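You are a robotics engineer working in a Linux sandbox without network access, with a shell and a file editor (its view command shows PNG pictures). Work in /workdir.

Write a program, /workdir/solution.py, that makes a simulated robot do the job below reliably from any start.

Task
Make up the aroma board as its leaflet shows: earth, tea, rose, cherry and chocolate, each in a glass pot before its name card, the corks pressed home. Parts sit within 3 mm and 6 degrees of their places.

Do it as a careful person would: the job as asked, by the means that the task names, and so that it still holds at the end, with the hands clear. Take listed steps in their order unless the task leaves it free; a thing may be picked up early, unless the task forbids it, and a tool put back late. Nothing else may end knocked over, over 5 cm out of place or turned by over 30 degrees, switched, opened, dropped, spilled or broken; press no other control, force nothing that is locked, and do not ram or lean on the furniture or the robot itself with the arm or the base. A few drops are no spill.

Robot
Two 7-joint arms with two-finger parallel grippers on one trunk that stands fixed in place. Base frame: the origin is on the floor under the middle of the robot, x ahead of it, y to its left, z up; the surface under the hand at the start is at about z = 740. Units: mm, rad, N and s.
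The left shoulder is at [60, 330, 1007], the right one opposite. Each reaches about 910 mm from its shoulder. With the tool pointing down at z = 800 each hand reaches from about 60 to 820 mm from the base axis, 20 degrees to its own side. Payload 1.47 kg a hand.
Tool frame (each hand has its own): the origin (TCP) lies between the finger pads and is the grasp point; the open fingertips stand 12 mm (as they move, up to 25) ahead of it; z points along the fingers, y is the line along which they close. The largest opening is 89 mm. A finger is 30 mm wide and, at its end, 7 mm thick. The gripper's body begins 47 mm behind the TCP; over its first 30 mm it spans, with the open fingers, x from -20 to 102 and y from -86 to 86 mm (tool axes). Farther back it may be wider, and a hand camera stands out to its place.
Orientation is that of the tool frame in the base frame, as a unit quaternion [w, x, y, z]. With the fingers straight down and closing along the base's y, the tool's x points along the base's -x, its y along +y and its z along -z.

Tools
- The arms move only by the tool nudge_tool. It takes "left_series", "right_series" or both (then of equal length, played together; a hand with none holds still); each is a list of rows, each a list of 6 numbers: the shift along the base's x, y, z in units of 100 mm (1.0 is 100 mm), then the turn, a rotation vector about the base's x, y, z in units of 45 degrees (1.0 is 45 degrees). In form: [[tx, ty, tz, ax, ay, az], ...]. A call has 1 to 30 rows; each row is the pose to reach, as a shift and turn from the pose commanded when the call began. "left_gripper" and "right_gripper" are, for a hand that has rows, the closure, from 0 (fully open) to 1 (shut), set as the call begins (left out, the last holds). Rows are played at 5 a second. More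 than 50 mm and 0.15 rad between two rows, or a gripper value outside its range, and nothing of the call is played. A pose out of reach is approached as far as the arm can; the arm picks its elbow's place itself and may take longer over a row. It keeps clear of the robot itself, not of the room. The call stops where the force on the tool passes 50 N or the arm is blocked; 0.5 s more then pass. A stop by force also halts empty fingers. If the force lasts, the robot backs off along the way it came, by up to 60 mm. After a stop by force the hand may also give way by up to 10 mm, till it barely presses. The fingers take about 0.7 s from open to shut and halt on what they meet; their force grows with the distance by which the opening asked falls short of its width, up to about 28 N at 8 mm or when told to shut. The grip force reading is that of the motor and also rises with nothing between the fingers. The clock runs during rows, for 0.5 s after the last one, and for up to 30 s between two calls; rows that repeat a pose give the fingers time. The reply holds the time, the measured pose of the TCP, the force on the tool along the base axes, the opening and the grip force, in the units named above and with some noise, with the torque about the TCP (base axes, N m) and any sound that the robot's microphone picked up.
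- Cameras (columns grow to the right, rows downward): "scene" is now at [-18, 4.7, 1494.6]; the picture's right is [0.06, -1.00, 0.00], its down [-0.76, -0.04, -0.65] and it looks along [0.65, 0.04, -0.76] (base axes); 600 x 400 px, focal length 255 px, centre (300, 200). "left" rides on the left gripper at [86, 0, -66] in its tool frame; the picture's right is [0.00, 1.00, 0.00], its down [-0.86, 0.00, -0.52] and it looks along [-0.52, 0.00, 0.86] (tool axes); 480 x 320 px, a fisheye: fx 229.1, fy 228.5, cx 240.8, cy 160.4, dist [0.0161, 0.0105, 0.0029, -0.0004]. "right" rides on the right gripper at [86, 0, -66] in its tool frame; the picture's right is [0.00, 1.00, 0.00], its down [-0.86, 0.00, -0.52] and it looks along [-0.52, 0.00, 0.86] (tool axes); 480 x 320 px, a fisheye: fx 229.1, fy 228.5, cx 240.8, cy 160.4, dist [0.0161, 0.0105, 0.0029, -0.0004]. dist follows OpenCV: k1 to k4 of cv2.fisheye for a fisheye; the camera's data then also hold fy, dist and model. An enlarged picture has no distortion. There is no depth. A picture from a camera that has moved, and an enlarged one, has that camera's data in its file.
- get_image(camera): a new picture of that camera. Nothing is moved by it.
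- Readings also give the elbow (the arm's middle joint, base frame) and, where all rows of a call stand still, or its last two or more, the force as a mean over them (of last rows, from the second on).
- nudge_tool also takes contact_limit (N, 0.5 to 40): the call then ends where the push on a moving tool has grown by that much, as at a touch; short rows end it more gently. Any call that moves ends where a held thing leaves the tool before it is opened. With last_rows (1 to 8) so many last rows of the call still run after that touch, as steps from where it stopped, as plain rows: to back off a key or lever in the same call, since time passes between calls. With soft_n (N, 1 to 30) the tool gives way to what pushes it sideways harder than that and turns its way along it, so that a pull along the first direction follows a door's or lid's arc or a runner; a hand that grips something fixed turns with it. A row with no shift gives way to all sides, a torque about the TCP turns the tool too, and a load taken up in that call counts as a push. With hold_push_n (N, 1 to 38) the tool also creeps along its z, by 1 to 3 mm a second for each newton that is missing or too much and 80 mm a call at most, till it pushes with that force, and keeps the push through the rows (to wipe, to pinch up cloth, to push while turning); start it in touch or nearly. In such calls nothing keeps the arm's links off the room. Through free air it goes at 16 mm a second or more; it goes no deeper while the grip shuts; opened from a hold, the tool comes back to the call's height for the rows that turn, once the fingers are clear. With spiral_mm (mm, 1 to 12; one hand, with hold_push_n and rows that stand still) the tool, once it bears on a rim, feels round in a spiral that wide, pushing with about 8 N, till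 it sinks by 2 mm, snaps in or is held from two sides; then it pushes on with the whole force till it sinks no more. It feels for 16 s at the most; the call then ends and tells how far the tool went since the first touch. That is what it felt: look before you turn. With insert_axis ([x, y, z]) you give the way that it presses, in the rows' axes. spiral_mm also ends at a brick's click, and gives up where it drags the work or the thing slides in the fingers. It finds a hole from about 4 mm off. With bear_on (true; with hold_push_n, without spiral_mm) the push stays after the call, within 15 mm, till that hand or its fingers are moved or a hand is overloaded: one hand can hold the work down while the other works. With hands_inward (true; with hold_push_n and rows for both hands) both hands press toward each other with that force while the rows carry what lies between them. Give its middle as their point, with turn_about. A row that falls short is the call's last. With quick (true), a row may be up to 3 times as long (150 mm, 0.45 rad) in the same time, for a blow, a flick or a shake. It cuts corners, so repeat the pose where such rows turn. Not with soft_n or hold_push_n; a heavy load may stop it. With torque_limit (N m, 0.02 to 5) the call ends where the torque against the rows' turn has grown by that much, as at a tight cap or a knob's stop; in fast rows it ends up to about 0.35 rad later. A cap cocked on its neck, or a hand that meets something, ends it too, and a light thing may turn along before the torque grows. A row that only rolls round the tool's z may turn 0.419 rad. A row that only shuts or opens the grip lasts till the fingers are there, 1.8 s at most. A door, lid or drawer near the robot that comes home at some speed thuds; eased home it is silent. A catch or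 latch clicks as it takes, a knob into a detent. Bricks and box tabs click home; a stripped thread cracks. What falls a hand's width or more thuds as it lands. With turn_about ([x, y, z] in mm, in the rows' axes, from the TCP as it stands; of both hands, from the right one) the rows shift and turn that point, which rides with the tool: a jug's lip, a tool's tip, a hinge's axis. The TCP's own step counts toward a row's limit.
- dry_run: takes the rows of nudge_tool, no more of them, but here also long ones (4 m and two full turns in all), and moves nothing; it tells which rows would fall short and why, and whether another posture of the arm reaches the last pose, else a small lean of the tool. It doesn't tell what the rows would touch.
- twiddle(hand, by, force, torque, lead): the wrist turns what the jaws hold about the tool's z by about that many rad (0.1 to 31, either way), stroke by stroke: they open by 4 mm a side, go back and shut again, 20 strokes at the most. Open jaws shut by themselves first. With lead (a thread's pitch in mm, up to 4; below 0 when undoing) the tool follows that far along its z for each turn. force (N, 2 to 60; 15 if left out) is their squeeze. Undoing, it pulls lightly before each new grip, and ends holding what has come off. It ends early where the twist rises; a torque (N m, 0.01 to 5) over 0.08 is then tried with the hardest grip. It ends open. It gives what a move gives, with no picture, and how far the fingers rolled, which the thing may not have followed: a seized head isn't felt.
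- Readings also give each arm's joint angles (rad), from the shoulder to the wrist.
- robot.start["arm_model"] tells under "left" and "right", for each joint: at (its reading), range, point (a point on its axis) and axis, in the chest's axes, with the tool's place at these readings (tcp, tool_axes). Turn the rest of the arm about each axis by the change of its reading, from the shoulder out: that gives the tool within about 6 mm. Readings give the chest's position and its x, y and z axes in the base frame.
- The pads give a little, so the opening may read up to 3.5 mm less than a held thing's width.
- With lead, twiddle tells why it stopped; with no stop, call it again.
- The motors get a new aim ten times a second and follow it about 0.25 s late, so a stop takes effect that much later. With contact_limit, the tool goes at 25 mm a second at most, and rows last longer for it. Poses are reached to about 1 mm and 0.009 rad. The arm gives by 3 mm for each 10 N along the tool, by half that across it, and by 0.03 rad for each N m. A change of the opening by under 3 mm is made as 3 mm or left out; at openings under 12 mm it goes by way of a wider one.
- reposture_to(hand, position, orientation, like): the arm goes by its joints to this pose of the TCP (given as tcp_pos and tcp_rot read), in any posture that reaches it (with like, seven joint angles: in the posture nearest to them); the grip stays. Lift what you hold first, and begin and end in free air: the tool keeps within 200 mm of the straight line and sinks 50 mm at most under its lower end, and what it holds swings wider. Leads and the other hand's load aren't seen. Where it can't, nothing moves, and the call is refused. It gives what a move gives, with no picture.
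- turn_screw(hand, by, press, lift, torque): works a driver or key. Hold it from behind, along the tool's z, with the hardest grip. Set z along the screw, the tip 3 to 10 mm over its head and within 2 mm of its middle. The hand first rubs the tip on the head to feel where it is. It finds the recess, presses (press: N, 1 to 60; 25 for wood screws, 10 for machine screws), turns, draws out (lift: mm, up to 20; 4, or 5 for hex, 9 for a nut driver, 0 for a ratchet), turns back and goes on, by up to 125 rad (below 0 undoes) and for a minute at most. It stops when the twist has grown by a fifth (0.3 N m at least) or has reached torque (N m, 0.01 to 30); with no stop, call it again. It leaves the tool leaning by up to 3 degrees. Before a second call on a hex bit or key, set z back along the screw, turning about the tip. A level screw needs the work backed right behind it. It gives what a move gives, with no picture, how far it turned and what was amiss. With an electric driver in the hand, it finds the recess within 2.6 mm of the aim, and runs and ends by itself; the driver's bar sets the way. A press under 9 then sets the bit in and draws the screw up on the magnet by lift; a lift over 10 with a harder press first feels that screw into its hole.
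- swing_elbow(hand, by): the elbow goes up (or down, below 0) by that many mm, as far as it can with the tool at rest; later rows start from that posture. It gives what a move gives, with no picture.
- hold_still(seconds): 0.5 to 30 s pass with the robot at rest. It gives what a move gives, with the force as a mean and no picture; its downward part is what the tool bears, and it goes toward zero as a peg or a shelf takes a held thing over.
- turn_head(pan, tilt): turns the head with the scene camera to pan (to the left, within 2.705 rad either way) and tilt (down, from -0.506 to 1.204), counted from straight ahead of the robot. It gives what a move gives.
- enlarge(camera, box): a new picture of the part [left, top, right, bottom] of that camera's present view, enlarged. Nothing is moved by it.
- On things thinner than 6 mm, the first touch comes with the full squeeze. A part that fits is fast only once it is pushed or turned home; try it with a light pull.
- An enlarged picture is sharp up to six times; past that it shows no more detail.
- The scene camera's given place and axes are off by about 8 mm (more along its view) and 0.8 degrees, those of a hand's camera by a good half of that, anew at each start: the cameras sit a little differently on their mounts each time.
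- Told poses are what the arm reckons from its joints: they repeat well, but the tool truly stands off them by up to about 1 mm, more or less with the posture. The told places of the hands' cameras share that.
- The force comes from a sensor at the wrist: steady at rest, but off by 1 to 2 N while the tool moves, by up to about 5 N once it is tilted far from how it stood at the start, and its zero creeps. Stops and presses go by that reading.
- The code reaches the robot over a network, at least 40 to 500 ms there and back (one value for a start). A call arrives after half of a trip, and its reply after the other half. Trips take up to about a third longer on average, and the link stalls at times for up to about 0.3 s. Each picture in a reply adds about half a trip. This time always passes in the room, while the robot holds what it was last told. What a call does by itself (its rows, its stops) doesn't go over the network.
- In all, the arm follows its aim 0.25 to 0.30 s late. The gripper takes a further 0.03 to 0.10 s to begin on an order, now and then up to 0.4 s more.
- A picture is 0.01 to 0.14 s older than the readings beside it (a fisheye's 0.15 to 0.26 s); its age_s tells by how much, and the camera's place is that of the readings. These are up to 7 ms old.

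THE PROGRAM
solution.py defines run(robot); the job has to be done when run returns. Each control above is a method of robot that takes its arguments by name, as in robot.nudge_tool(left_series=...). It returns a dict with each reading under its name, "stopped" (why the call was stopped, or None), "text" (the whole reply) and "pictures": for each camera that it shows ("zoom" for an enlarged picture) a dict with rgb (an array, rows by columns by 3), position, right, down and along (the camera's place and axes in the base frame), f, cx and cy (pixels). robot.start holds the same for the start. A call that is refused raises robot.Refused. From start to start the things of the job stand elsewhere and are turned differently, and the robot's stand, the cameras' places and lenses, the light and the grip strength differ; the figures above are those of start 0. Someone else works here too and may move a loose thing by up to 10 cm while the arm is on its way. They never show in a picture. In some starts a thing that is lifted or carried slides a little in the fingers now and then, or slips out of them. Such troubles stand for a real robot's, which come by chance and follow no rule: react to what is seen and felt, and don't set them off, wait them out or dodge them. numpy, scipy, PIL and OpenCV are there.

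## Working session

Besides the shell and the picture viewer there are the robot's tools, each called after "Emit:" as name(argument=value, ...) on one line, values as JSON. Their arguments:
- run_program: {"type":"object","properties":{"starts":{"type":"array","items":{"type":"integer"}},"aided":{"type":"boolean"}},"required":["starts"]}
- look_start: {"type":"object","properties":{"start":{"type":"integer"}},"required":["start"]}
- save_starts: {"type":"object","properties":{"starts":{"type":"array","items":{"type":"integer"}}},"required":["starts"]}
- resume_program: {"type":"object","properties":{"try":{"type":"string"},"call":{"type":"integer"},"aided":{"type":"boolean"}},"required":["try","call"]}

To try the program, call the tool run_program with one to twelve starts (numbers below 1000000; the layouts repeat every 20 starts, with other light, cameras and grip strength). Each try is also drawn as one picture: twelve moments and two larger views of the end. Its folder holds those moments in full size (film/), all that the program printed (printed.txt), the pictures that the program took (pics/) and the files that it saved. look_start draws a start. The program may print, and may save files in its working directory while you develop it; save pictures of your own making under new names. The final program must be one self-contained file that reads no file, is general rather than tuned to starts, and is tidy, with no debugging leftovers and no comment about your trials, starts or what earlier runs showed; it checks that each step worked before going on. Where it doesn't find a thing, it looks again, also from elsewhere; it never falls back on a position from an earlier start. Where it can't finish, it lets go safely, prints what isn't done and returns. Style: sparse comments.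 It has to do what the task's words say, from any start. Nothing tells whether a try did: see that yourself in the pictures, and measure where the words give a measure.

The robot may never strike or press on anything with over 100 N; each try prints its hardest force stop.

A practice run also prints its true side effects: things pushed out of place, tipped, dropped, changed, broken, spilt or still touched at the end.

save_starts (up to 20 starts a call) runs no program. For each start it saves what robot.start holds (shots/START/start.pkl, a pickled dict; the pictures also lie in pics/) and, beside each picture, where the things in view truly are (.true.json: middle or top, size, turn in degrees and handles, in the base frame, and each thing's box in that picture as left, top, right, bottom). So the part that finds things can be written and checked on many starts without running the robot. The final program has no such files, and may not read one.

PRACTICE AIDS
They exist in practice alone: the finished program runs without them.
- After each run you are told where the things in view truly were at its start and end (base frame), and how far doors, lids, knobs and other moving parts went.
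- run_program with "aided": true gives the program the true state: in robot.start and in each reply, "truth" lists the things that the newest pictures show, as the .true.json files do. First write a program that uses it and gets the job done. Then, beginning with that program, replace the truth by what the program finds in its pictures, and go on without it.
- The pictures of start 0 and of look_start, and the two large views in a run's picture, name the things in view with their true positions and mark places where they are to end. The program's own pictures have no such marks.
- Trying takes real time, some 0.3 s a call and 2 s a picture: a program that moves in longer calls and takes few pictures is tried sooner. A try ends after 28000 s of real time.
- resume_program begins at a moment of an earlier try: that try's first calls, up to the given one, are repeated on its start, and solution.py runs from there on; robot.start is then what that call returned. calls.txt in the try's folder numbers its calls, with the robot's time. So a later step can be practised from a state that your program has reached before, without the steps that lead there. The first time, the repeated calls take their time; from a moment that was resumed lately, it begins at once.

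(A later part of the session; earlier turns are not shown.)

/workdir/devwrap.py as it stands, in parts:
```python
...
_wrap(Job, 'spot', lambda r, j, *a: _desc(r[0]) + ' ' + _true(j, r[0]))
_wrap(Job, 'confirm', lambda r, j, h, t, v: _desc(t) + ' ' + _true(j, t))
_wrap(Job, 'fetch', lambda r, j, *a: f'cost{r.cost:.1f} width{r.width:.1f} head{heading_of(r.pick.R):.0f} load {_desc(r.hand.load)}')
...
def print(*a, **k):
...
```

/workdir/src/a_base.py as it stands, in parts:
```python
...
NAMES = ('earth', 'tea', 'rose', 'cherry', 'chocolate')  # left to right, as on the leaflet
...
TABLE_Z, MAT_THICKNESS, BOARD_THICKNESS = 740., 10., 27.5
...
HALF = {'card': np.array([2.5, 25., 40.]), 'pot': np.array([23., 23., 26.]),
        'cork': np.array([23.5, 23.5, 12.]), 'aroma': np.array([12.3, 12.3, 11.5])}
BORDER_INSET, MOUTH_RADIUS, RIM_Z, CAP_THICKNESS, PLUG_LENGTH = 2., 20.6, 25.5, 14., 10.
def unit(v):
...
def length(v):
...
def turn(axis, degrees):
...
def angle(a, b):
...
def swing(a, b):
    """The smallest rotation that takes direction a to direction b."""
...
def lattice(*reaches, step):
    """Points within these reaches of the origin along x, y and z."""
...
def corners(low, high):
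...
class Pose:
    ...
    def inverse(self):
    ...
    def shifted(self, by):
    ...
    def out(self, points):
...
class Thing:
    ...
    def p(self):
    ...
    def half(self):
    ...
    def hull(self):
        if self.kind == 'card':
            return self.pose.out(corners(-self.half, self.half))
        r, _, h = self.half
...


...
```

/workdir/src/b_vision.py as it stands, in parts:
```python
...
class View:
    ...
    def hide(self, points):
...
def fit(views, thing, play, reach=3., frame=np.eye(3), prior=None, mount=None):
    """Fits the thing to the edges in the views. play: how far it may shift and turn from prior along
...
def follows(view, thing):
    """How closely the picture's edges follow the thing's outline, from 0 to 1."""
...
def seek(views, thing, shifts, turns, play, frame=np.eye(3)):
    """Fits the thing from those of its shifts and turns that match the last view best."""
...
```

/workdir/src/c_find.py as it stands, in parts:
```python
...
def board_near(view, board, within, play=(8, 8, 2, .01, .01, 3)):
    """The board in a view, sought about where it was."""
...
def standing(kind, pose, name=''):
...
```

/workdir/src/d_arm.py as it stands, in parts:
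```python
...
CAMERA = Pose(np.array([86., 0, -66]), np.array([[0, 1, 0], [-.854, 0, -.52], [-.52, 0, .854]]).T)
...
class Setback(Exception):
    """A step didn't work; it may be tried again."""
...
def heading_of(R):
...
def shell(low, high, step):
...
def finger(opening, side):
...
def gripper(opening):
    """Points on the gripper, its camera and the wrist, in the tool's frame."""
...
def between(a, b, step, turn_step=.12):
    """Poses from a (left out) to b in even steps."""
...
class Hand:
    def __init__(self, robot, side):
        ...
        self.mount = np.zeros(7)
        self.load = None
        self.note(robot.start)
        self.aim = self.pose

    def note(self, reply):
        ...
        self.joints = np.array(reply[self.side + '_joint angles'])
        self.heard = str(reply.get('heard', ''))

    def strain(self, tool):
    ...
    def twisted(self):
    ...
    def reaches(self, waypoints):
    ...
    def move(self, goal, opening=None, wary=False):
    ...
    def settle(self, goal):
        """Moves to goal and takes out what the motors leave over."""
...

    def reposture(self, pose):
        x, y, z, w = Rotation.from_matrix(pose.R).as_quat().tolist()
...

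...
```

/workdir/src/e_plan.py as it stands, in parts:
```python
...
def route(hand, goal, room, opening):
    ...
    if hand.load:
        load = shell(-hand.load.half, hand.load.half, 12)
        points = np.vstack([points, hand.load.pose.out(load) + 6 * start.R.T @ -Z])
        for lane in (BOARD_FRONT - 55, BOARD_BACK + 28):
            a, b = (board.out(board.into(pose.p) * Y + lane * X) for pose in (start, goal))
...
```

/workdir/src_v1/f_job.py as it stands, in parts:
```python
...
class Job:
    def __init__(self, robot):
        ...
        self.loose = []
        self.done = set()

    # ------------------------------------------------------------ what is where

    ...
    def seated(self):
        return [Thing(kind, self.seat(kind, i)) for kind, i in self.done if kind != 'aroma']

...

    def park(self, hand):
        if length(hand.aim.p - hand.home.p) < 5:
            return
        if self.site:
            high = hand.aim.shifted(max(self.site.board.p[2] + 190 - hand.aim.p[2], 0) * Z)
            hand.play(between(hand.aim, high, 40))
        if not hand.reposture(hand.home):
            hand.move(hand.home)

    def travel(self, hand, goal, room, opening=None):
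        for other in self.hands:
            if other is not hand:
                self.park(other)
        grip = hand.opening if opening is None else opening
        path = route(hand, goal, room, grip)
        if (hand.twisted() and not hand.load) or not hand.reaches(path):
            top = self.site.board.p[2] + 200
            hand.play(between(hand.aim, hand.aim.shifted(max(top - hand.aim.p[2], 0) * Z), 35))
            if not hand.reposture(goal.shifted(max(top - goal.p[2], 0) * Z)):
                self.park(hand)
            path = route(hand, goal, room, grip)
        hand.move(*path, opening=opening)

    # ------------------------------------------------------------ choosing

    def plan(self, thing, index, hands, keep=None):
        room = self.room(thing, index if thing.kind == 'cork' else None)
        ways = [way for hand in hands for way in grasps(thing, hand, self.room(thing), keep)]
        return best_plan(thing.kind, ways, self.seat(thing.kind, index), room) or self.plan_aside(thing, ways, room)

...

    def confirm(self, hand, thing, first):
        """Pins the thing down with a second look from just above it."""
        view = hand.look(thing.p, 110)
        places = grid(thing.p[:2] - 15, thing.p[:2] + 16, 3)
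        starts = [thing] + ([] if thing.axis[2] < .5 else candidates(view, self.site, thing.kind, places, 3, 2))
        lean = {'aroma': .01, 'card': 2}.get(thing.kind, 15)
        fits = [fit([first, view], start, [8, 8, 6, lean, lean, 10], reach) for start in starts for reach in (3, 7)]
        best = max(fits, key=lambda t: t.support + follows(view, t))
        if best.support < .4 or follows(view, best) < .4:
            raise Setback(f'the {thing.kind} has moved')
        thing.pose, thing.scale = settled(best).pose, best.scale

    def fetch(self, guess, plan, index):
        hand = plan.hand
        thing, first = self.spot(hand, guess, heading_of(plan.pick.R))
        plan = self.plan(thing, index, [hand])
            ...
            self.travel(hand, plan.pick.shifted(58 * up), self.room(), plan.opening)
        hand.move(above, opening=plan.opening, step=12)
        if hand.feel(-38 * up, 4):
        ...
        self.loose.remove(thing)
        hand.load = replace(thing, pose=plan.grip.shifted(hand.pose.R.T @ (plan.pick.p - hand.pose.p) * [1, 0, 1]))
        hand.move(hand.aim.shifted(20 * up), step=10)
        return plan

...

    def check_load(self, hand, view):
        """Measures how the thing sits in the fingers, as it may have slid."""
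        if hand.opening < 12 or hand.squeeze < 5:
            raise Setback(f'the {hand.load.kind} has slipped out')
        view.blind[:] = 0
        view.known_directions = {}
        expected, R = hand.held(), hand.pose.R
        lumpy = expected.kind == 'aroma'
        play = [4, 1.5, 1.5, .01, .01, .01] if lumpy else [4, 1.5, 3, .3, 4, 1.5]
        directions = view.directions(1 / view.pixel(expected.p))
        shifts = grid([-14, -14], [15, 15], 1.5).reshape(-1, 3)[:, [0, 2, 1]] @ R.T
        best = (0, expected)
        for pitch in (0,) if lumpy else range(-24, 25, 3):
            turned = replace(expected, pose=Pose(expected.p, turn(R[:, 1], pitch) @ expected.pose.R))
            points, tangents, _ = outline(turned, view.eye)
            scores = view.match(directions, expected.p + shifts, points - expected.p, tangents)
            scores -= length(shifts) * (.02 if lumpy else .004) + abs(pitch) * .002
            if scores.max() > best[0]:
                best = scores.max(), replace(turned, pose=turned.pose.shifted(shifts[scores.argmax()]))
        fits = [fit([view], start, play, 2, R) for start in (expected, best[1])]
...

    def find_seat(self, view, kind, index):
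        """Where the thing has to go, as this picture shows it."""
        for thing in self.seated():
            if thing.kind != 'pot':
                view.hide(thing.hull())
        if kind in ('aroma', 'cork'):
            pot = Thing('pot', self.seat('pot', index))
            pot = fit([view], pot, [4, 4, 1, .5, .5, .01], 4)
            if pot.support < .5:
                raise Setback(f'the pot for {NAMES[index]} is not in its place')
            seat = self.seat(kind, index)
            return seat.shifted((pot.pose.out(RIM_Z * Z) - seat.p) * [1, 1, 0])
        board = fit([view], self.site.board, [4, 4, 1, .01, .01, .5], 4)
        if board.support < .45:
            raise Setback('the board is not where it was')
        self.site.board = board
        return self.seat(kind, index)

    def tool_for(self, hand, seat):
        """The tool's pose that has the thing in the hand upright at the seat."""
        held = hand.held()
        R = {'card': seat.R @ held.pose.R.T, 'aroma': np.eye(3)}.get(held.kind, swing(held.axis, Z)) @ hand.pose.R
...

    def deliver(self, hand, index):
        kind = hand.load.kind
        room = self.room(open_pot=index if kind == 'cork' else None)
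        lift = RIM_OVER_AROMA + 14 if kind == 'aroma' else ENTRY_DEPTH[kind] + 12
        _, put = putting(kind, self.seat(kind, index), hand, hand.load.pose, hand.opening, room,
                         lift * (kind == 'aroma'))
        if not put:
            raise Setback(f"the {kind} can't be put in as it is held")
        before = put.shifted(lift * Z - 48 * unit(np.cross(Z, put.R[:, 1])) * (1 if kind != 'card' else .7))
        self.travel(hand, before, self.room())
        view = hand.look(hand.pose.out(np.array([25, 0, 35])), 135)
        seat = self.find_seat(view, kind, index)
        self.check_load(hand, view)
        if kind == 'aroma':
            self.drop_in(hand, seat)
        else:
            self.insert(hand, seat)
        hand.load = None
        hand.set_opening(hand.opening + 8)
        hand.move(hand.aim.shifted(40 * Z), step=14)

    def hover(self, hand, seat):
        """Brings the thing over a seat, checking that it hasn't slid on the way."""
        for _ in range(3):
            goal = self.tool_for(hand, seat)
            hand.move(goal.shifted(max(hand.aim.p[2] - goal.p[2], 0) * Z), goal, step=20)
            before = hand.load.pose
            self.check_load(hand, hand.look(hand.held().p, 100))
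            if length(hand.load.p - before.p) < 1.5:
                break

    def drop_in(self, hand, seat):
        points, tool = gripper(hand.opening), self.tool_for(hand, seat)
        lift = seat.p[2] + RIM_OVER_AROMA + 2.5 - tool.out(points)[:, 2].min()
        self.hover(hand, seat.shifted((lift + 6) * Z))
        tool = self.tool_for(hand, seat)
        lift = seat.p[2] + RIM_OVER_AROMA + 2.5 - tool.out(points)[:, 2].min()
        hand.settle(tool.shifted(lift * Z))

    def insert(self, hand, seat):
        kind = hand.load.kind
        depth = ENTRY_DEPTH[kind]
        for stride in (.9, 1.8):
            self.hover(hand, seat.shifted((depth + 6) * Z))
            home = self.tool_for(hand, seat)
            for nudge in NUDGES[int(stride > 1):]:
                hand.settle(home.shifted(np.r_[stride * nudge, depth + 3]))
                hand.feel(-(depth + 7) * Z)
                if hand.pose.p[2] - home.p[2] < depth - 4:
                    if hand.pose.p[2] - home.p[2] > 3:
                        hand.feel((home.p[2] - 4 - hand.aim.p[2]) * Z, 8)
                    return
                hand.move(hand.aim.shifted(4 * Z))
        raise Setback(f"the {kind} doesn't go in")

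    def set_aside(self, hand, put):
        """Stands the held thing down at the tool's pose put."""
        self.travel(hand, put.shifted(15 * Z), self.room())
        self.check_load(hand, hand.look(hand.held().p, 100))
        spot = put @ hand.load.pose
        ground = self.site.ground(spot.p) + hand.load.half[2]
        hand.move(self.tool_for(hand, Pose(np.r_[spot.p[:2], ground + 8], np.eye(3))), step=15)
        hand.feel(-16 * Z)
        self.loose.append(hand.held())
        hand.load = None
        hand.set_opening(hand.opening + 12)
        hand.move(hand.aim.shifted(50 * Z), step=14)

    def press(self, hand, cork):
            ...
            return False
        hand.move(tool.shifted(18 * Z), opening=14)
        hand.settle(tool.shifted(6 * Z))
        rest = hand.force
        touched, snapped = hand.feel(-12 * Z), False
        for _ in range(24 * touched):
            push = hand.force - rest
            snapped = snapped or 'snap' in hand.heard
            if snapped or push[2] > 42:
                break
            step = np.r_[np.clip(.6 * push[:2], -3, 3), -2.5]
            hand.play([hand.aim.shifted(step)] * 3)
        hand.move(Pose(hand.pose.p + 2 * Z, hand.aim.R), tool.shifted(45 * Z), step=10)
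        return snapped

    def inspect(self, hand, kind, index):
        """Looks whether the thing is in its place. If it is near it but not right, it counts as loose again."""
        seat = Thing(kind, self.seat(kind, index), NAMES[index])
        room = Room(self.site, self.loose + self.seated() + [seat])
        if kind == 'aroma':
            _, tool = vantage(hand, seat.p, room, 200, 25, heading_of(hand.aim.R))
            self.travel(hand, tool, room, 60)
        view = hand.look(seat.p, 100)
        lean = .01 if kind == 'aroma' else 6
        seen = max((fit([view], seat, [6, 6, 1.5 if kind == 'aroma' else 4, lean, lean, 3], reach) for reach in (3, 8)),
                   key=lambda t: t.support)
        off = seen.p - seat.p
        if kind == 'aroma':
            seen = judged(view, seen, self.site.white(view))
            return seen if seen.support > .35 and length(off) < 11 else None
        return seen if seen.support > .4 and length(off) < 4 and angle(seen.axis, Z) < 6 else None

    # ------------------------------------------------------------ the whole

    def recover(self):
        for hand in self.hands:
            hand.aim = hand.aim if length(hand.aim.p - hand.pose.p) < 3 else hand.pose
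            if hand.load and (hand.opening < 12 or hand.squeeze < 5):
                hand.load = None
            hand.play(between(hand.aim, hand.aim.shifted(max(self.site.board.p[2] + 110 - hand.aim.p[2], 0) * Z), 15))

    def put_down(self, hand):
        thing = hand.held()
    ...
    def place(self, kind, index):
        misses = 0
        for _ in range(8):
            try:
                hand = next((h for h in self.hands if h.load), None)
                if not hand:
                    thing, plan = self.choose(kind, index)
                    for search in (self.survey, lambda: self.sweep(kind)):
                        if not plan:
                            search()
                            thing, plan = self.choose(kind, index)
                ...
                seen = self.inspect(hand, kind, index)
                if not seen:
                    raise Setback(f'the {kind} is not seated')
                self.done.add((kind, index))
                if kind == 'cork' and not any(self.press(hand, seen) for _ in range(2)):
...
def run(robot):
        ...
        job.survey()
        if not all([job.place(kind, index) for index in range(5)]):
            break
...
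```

```bash
cd /workdir && python - <<'EOF'
import re
def sub(f,a,b,n=1):
    s=open(f).read(); assert s.count(a)>=1,(f,a); open(f,'w').write(s.replace(a,b) if n==0 else s.replace(a,b,n))
def method(f,name,new):
    s=open(f).read(); m=re.search(r'    def '+name+r'\(self.*?\n\n(?=    def |    # ---|\n)',s,re.S); assert m,name
    open(f,'w').write(s.replace(m[0],new.strip('\n')+'\n\n' if new.strip() else ''))
A,E,F='src/a_base.py','src/e_plan.py','src/f_job.py'
sub(A,"return self.pose.out(corners(-self.half, self.half))","return self.pose.out(lattice(1, 1, 1, step=1) * self.half)")
sub(E,'''        load = shell(-hand.load.half, hand.load.half, 12)
        points = np.vstack([points, hand.load.pose.out(load) + 6 * start.R.T @ -Z])
''','''        points = np.vstack([points, hand.load.hull() - 6 * start.R[2]])
''')
sub(F,"        self.done = set()\n","        self.done = set()\n        self.stray = None\n")
sub(F,"return [Thing(kind, self.seat(kind, i)) for kind, i in self.done if kind != 'aroma']","return [standing(kind, self.seat(kind, i)) for kind, i in self.done if kind != 'aroma']")
method(F,'park','''
    def park(self, hand):
        if length(hand.aim.p - hand.home.p) > 5:
            hand.rise(TABLE_Z + 230)
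            if not hand.reposture(hand.home):
                hand.move(hand.home)
''')
method(F,'travel','''
    def travel(self, hand, goal, room, opening=None):
        for other in self.hands:
            if other is not hand:
                self.park(other)
        width = opening or hand.opening
        path = route(hand, goal, room, width)
        if (hand.twisted() and not hand.load) or not hand.reaches(path):
            hand.rise(TABLE_Z + 240)
            if not hand.reposture(goal.shifted(max(TABLE_Z + 240 - goal.p[2], 0) * Z)):
                self.park(hand)
            path = route(hand, goal, room, width)
        for pose in path[:-1]:
            hand.move(pose, opening)
        sinking = length((goal.p - hand.aim.p)[:2]) < 2
        if sinking and (hand.load or room.clearance(goal.out(gripper(round(width)))) < 20):
            hand.move(goal, opening, wary=True)
        else:
            hand.move(goal, opening)
''')
method(F,'confirm','''
    def confirm(self, hand, thing, first):
        """Pins the thing down with a second look from just above it."""
        views = [first, hand.look(thing.p, 110)]
        lean = {'aroma': .01, 'card': 3}.get(thing.kind, 15)
        turns = [np.eye(3)] + [turn(a, d) for a in (X, Y) for d in (-lean, lean) if lean > 1]
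        seen = seek(views, thing, lattice(12, 12, 4, step=2), turns, [8, 8, 6, lean, lean, 10])
        if seen.support < .4 or follows(views[1], seen) < .4:
            raise Setback(f'the {thing.kind} has moved')
        rest = np.r_[seen.p[:2], self.site.ground(seen.p) + HALF[thing.kind][2]]
        if angle(seen.axis, Z) < 4 and abs(seen.p[2] - rest[2]) < 4:
            upright = Pose(rest, swing(seen.axis, Z) @ seen.pose.R)
            seen = fit(views, seen, [8, 8, .3, .3, .3, 10], 2, prior=upright)
        thing.pose, thing.scale = settled(seen).pose, seen.scale
''')
sub(F,"hand.move(above, opening=plan.opening, step=12)","hand.move(above, plan.opening)")
sub(F,"hand.load = replace(thing, pose=plan.grip.shifted(hand.pose.R.T @ (plan.pick.p - hand.pose.p) * [1, 0, 1]))\n        hand.move(hand.aim.shifted(20 * up), step=10)",
"hand.load = replace(thing, pose=plan.grip.shifted((plan.pick.p - hand.pose.p) @ hand.pose.R * [1, 0, 1]), sunk=0)\n        hand.move(hand.aim.shifted(20 * up), wary=True)")
method(F,'check_load','''
    def check_load(self, hand, view):
        """Measures how the thing sits in the fingers, as it may have slid or turned."""
        if not hand.holds():
            raise Setback(f'the {hand.load.kind} has slipped out')
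        expected, across = hand.held(), hand.pose.R[:, 1]
        frame = np.c_[unit(np.cross(across, Z)), across, unit(np.cross(np.cross(across, Z), across))]
        if expected.kind == 'aroma':
            seen = seek([view], expected, lattice(4, 0, 10, step=2) @ frame.T, [np.eye(3)],
                        [2, 1, 3, .01, .01, .01], frame)
        else:
            turns = [turn(across, pitch) for pitch in range(-24, 25, 3)]
            seen = seek([view], expected, lattice(12, 0, 15, step=1.5) @ frame.T, turns, [6, 1, 6, .4, 8, 1.5], frame)
            slid, turned = abs(seen.p[2] - expected.p[2]) > 2.8, angle(seen.axis, expected.axis) > 3.5
            play = [6, 1, 6 if slid or turned else .8, .4, 8 if turned else 1, 1.5]
            seen = fit([view], seen, play, 1.5, frame, expected.pose)
        if seen.support > .35:
            hand.load = replace(seen, pose=hand.pose.inverse() @ seen.pose)
''')
method(F,'find_seat','''
    def find_seat(self, view, kind, index):
        """Where the thing has to go, as this picture shows it."""
        if kind in ('aroma', 'cork'):
            seat = self.seat(kind, index)
            pot = seek([view], Thing('pot', self.seat('pot', index)), lattice(8, 8, 0, step=2), [np.eye(3)],
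                       [6, 6, 1, .5, .5, .01])
            if pot.support < .5:
                raise Setback(f'the pot for {NAMES[index]} is not in its place')
            return seat.shifted((pot.pose.out(RIM_Z * Z) - seat.p) * [1, 1, 0])
        for thing in self.seated():
            if thing.kind == 'card':
                view.hide(thing.hull())
        board = fit([view], self.site.board, [4, 4, 1, .01, .01, .5], 4)
        if board.support < .6:
            board = max(board, board_near(view, board, 28), key=lambda b: b.support)
        if board.support < .45:
            raise Setback('the board is not where it was')
        self.site.board = board
        return self.seat(kind, index)
''')
method(F,'deliver','''
    def deliver(self, hand, index):
        kind = hand.load.kind
        room = self.room(open_pot=index if kind == 'cork' else None)
        lift = RIM_OVER_AROMA + 30 if kind == 'aroma' else ENTRY_DEPTH[kind] + 18
        _, put = putting(kind, self.seat(kind, index), hand, hand.load.pose, hand.opening, room,
                         lift * (kind == 'aroma'))
        if not put:
            raise Setback(f"the {kind} can't be put in as it is held")
        ahead = unit(np.cross(Z, put.R[:, 1]))
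        back = 0 if kind == 'card' else max((put.R @ (CAMERA.p - hand.load.p)) @ ahead - 5, 52)
        self.travel(hand, put.shifted(lift * Z - back * ahead), self.room())
        view = hand.look(hand.pose.out(np.array([25, 0, 35])), 135)
        self.check_load(hand, view)
        view.hide(hand.held().hull())
        seat = self.find_seat(view, kind, index)
        hand.snapped = False
        if kind == 'aroma':
            self.drop_in(hand, seat)
        else:
            self.insert(hand, seat)
        hand.let_go(8, 40)
''')
method(F,'hover','''
    def hover(self, hand, seat):
        """Brings the thing over a seat, checking that it hasn't slid on the way."""
        for _ in range(3):
            goal = self.tool_for(hand, seat)
            hand.rise(goal.p[2])
            hand.move(goal.shifted(max(hand.aim.p[2] - goal.p[2], 0) * Z), wary=True)
            before = hand.load.pose
            self.check_load(hand, hand.look(hand.held().p, 100))
            if length(hand.load.p - before.p) < 2:
                break
''')
method(F,'drop_in','''
    def drop_in(self, hand, seat):
        rim = seat.p[2] + RIM_OVER_AROMA
        self.hover(hand, seat.shifted((RIM_OVER_AROMA + 24) * Z))
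        tool = self.tool_for(hand, seat)
        hand.settle(tool.shifted((rim + 2.5 - tool.out(gripper(round(hand.opening)))[:, 2].min()) * Z))
''')
method(F,'insert','''
    def insert(self, hand, seat):
        """Lowers the thing into its seat; where it meets the seat's edge, it tries next to that."""
        kind = hand.load.kind
        depth = ENTRY_DEPTH[kind]
        for stride in (1., 2.):
            self.hover(hand, seat.shifted((depth + 8) * Z))
            home = self.tool_for(hand, seat)
            for nudge in NUDGES[int(stride > 1):]:
                start = home.shifted(np.r_[stride * nudge, depth + 4])
                hand.settle(start)
                hand.feel(-(depth + 9) * Z)
                if 3.5 < hand.pose.p[2] - home.p[2] < depth - 3.5:
                    hand.feel((home.p[2] - 8 - hand.aim.p[2]) * Z, 6)
                if hand.pose.p[2] - home.p[2] < 3.5:
                    return
                hand.rise(start.p[2])
        raise Setback(f"the {kind} doesn't go in")
''')
method(F,'set_aside','''
    def set_aside(self, hand, put):
        """Stands the held thing down at the tool's pose put."""
        self.travel(hand, put.shifted(20 * Z), self.room())
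        self.check_load(hand, hand.look(hand.held().p, 100))
        spot = put @ hand.load.pose
        ground = self.site.ground(spot.p) + hand.load.half[2]
        hand.move(self.tool_for(hand, Pose(np.r_[spot.p[:2], ground + 10], np.eye(3))), wary=True)
        hand.feel(-20 * Z)
        self.loose.append(hand.held())
        hand.let_go(12, 50)
''')
sub(F,'''        hand.move(tool.shifted(18 * Z), opening=14)
        hand.settle(tool.shifted(6 * Z))
        rest = hand.force
        touched, snapped = hand.feel(-12 * Z), False
        for _ in range(24 * touched):
            push = hand.force - rest
            snapped = snapped or 'snap' in hand.heard
            if snapped or push[2] > 42:
                break
            step = np.r_[np.clip(.6 * push[:2], -3, 3), -2.5]
            hand.play([hand.aim.shifted(step)] * 3)
        hand.move(Pose(hand.pose.p + 2 * Z, hand.aim.R), tool.shifted(45 * Z), step=10)
        return snapped
''','''        hand.move(tool.shifted(20 * Z), 14)
        hand.settle(tool.shifted(6 * Z))
        rest, firm = hand.force, False
        for _ in range(20 * hand.feel(-12 * Z)):
            push = hand.force - rest
            firm = hand.snapped or push[2] > 40
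            if firm:
                break
            hand.play([hand.aim.shifted(np.r_[np.clip(.6 * push[:2], -3, 3), -3])] * 3)
        hand.play(between(hand.aim, Pose(hand.pose.p + 2 * Z, hand.aim.R), 8))
        hand.move(tool.shifted(45 * Z))
        return firm
''')
method(F,'inspect','''
    def inspect(self, hand, kind, index):
        """The thing in its seat as the hand's camera sees it, or None."""
        seat = standing(kind, self.seat(kind, index), NAMES[index])
        if kind == 'aroma':
            room = self.room()
            _, tool = vantage(hand, seat.p, room, 200, 25, heading_of(hand.aim.R))
            self.travel(hand, tool, room, 60)
        view = hand.look(seat.p, 100)
        lean, sink = (.01, 1.5) if kind == 'aroma' else (4, 3)
        reach = 8 if kind == 'aroma' else 4
        seen = seek([view], seat, lattice(reach, reach, 0, step=1), [np.eye(3)], [6, 6, sink, lean, lean, 2])
        off = seen.p - seat.p
        if kind == 'aroma':
            return seen if seen.support > .5 and length(off) < 12 else None
        return seen if seen.support > .6 and length(off[:2]) < 5 and abs(off[2]) < 5 and angle(seen.axis, Z) < 7 else None
''')
method(F,'recover','''
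    def recover(self):
        """Brings the hands up into free air, and notes what they have lost."""
        for hand in self.hands:
            if hand.load and not hand.holds():
                self.stray, hand.load = hand.held(), None
            hand.rise(self.site.board.p[2] + 110)
''')
sub(F,'''                hand = next((h for h in self.hands if h.load), None)
                if not hand:
''','''                hand = next((h for h in self.hands if h.load), None)
                if self.stray:
                    self.stray = None
                    self.survey()
                if not hand:
''')
sub(F,'''                if not seen:
                    raise''','''                if not seen:
                    self.stray = standing(kind, self.seat(kind, index), NAMES[index])
                    raise''')
sub(F,"for _ in range(8):\n            try:","for _ in range(4):\n            try:")
sub(F,"if not all([job.place(kind, index) for index in range(5)]):","if not all(job.place(kind, index) for index in range(5)):")
D='src/d_arm.py'
sub(D,"        self.heard = str(reply.get('heard', ''))\n","        self.snapped |= 'snap' in str(reply.get('heard', ''))\n")
sub(D,"        self.load = None\n","        self.load, self.snapped = None, False\n")
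sub(D,'''    def reposture(self, pose):''','''    def holds(self):
        return self.opening > 12 and self.squeeze > 5

    def let_go(self, wider, up):
        self.load = None
        self.set_opening(self.opening + wider)
        self.move(self.aim.shifted(up * Z))

    def reposture(self, pose):''')
EOF
python build.py && grep -n "RIM_RADIUS\|step=1[0-9]\|\.heard" src/*.py; sed -i "s/_wrap(Job, 'confirm', lambda r, j, h, t, v/_wrap(Job, 'confirm', lambda r, j, h, t, v/" devwrap.py; cat t10.py | head -40
```

```text
1609 lines
from tl import *
class Rb: pass
KIND={'small glass pot':'pot','wide cork stopper':'cork'}
def kind(n): return KIND.get(n,'card' if 'card' in n else 'aroma')
def idx(n): return [i for i,k in enumerate(NAMES) if k[:4] in n][0]
for s in range(20):
    rb=Rb(); rb.start=pickle.load(open(f'shots/{s}/start.pkl','rb')); H=[Hand(rb,'left'),Hand(rb,'right')]
    T=json.load(open(f'shots/{s}/pics/000_scene.true.json'))['things']
    by=[t['centre'][1] for t in T if t['name']=='earth name card'][0]
    site=Site(Thing('mat',Pose(np.array([640,by,750.]),np.eye(3))),Thing('board',Pose(np.array([610,by,777.5]),np.eye(3))))
    L=[]
    for t in T:
        c=np.array(t['centre']); k=kind(t['name']); az=180 if c[0]<490 else 90*np.sign(c[1]-by)
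        L.append(settled(Thing(k,Pose(c,turn(Z,az)@turn(Y,t['tilt']) if k in('pot','cork') else np.eye(3)),t['name'])))
    out=[]; t0=time.time(); seated=[]
    for k in('card','pot','aroma','cork'):
        for i in range(5):
            cand=[t for t in L if t.kind==k and (k in('pot','cork') or idx(t.name)==i)]
            seat=seat_of(site.board,k,i); best=None
            for t in cand:
                room=Room(site,[x for x in L+seated if x is not t and not(x.kind=='pot' and k=='cork' and length((x.p-seat.p)[:2])<5)])
                p=best_plan(k,[g for h in H for g in grasps(t,h,room)],seat,room)
                if p and(best is None or p.cost<best[0].cost): best=(p,t)
            if best:
                p,t=best
                if k!='cork': L.remove(t)
                out.append(f"{p.hand.side[0]}{p.cost:.0f}/{90-angle(p.grip.R[:,2],X):.0f}")
            else: out.append('--')
            if k!='aroma': seated.append(Thing(k,seat))
        out.append('|')
    print(s,int(by),' '.join(out),round(time.time()-t0))
```

```bash
cd /workdir && cat >> tl.py <<'EOF'
class Rb: pass
def jobof(p,start=0):
    rb=Rb(); rb.start=pickle.load(open(f'/workdir/shots/{start}/start.pkl','rb')); j=Job(rb); st=p['state']
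    j.site=siteof(p); j.loose=[unpack(t) for t in st['loose']]; j.done=set(st['done']); j.head_mount=st['head']
    for h in j.hands:
        d=st['hands'][h.side]; h.pose=h.aim=Pose(d['p'],d['R']); h.mount=d['mount']; h.opening=d['opening']; h.load=unpack(d['load']); h.squeeze=17
    h=[h for h in j.hands if h.side==p['cam']]
    return j,(h[0] if h else None)
def handview(p,h):
    v=viewof(p)
    for side in (-1,1): v.hide(h.pose.out(finger(h.opening+2*bool(h.load),side)*[1.15,1,1]+Z))
    return v
KEY={'pot':'glass pot','cork':'cork','card':'name card'}
EOF
cat > u8.py <<'EOF'
from tl import *
for run in ('011_start0','011_start2','011_start3','011_start1'):
    R=loadrun(run); E={}
    for n,p in R.items():
        if p['cam']=='scene' or 'calib' in p['who']: continue
        j,h=jobof(p)
        if h.load and h.load.kind!='aroma':
            t=truthof(p,KEY[h.load.kind],h.held().p)
            if not t: continue
            b=h.held(); t0=time.time(); j.check_load(h,handview(p,h)); a=h.held()
            E.setdefault(a.kind,[]).append(np.r_[a.p-t['centre'],angle(a.axis,Z)-t['tilt'],h.load.support])
            if length(a.p-t['centre'])>3: print(run,n,a.kind,b.p-t['centre'],a.p-t['centre'],round(angle(b.axis,Z)),round(angle(a.axis,Z)),t['tilt'],round(h.load.support,2))
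        elif 'inspect' in p['who']:
            k=[k for k in STEPS if j.wanted(k)][0]; i=int(np.argmin([length((j.seat(k,i).p-h.pose.p)[:2]) for i in range(5)]))
            if k=='aroma': continue
            h.look=lambda *a: handview(p,h); r=j.inspect(h,k,i); t=truthof(p,KEY[k],j.seat(k,i).p)
            if not r or (t and length(r.p-t['centre'])>2.5): print('inspect',run,n,k,i,r and (r.p-t['centre'],r.support),t and t['tilt'])
    for k,e in E.items(): print('   ',k,len(e),np.median(e,0),np.std(e,0))
R=loadrun('011_start1')
for n,m in ((56,63),(149,156),(282,289),(259,266),(473,480),(346,353)):
    j,h=jobof(R[m]); goal=h.pose; _,h0=jobof(R[n]); h.aim=h0.pose.shifted(-38*Z); t0=time.time()
    print(h.load.kind,h.aim.p,[q.p for q in route(h,goal,j.room(),h.opening)],round(time.time()-t0,2))
EOF
python u8.py
```

```text
inspect 011_start0 117 card 2 (array([ 3.09, -0.06, -0.68]), np.float64(0.9193046401653971)) 2
011_start0 139 card [-4.59 -0.59 15.1 ] [ 2.95 -0.67  3.78] 0 12 14 0.98
    card 16 [ 1.49 -0.64  0.93 -0.48  0.97] [0.89 0.28 1.03 0.88 0.04]
inspect 011_start2 123 card 2 (array([ 2.88, -1.28, -2.23]), np.float64(0.8805794769099781)) 2
011_start2 140 card [1.3  0.89 2.53] [1.59 2.01 1.87] 0 0 1 0.96
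011_start2 167 card [ 1.67 -0.78 -0.51] [ 2.71 -0.86 -3.19] 0 2 1 0.92
inspect 011_start2 224 pot 1 None 27
011_start2 247 pot [ 5.43 -1.03 -9.7 ] [ 2.66 -0.34 -1.53] 1 27 33 0.74
011_start2 259 pot [ -1.63   0.01 -19.99] [-10.58   2.43  -2.64] 0 1 0 0.61
011_start2 276 pot [-2.35  0.72 -4.16] [-0.69  0.08 -3.84] 0 0 0 0.77
011_start2 313 pot [-3.35  0.25 -7.92] [-3.89  0.3  -7.64] 0 0 10 0.73
011_start2 323 pot [-4.25 -0.35 -8.95] [ 2.2   0.01 -6.81] 0 3 7 0.77
011_start2 465 pot [-1.65 -0.95 -3.36] [-0.92 -0.69 -3.08] 0 1 0 0.67
    card 12 [ 1.22  0.14 -0.48 -0.68  0.93] [0.58 0.98 1.22 0.57 0.06]
    pot 31 [-0.25  0.29 -1.52  0.67  0.9 ] [2.22 0.89 1.61 2.38 0.14]
011_start3 158 card [ 0.32 -0.18  0.59] [ 1.37 -0.57  3.72] 0 0 1 0.91
inspect 011_start3 289 pot 2 None 34
    card 12 [ 0.91 -0.46  0.22 -0.47  0.95] [0.47 0.37 1.31 0.49 0.05]
    pot 12 [-0.22 -0.38 -0.58  0.42  1.  ] [0.66 0.49 0.78 1.21 0.06]
    card 10 [-0.06 -0.14  0.79 -0.65  0.97] [0.83 0.31 0.44 0.55 0.04]
    pot 11 [-1.09  0.17 -0.26  0.49  1.  ] [0.76 0.37 0.63 0.74 0.01]
    cork 2 [ 0.93 -0.31 -0.96 -0.07  0.97] [0.21 0.1  0.16 1.57 0.01]
card [753.8  -0.2 847.9] [array([753.8 ,  -0.2 , 872.68]), array([630.8 , 144.1 , 872.68]), array([630.8, 144.1, 867.9])] 0.09
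card [754.   80.5 848.8] [array([754.  ,  80.5 , 873.32]), array([ 712.37, -143.6 ,  873.32]), array([ 631.6 , -143.9 ,  873.32]), array([ 631.6, -143.9,  868.6])] 0.1
pot [768.9 280.3 818.2] [array([768.9 , 280.3 , 845.27]), array([517.36, 279.38, 845.27]), array([ 518.82, -119.17,  845.27]), array([ 565.9 , -119.  ,  845.27]), array([ 565.9, -119. ,  839.3])] 0.14
pot [749.5 358.2 817.8] [array([749.5 , 358.2 , 845.96]), array([517.  , 357.15, 845.96]), array([518.88, -59.79, 845.96]), array([562.2 , -59.6 , 845.96]), array([562.2, -59.6, 840.8])] 0.14
cork [ 628.8 -352.4  802.7] [array([ 628.8 , -352.4 ,  865.16]), array([559.5 , 115.9 , 865.16]), array([559.5, 115.9, 859.7])] 0.12
aroma [ 442.2 -187.4  790.4] [array([ 442.2 , -187.4 ,  825.93]), array([561.6, 157.1, 846.6])] 0.13
```

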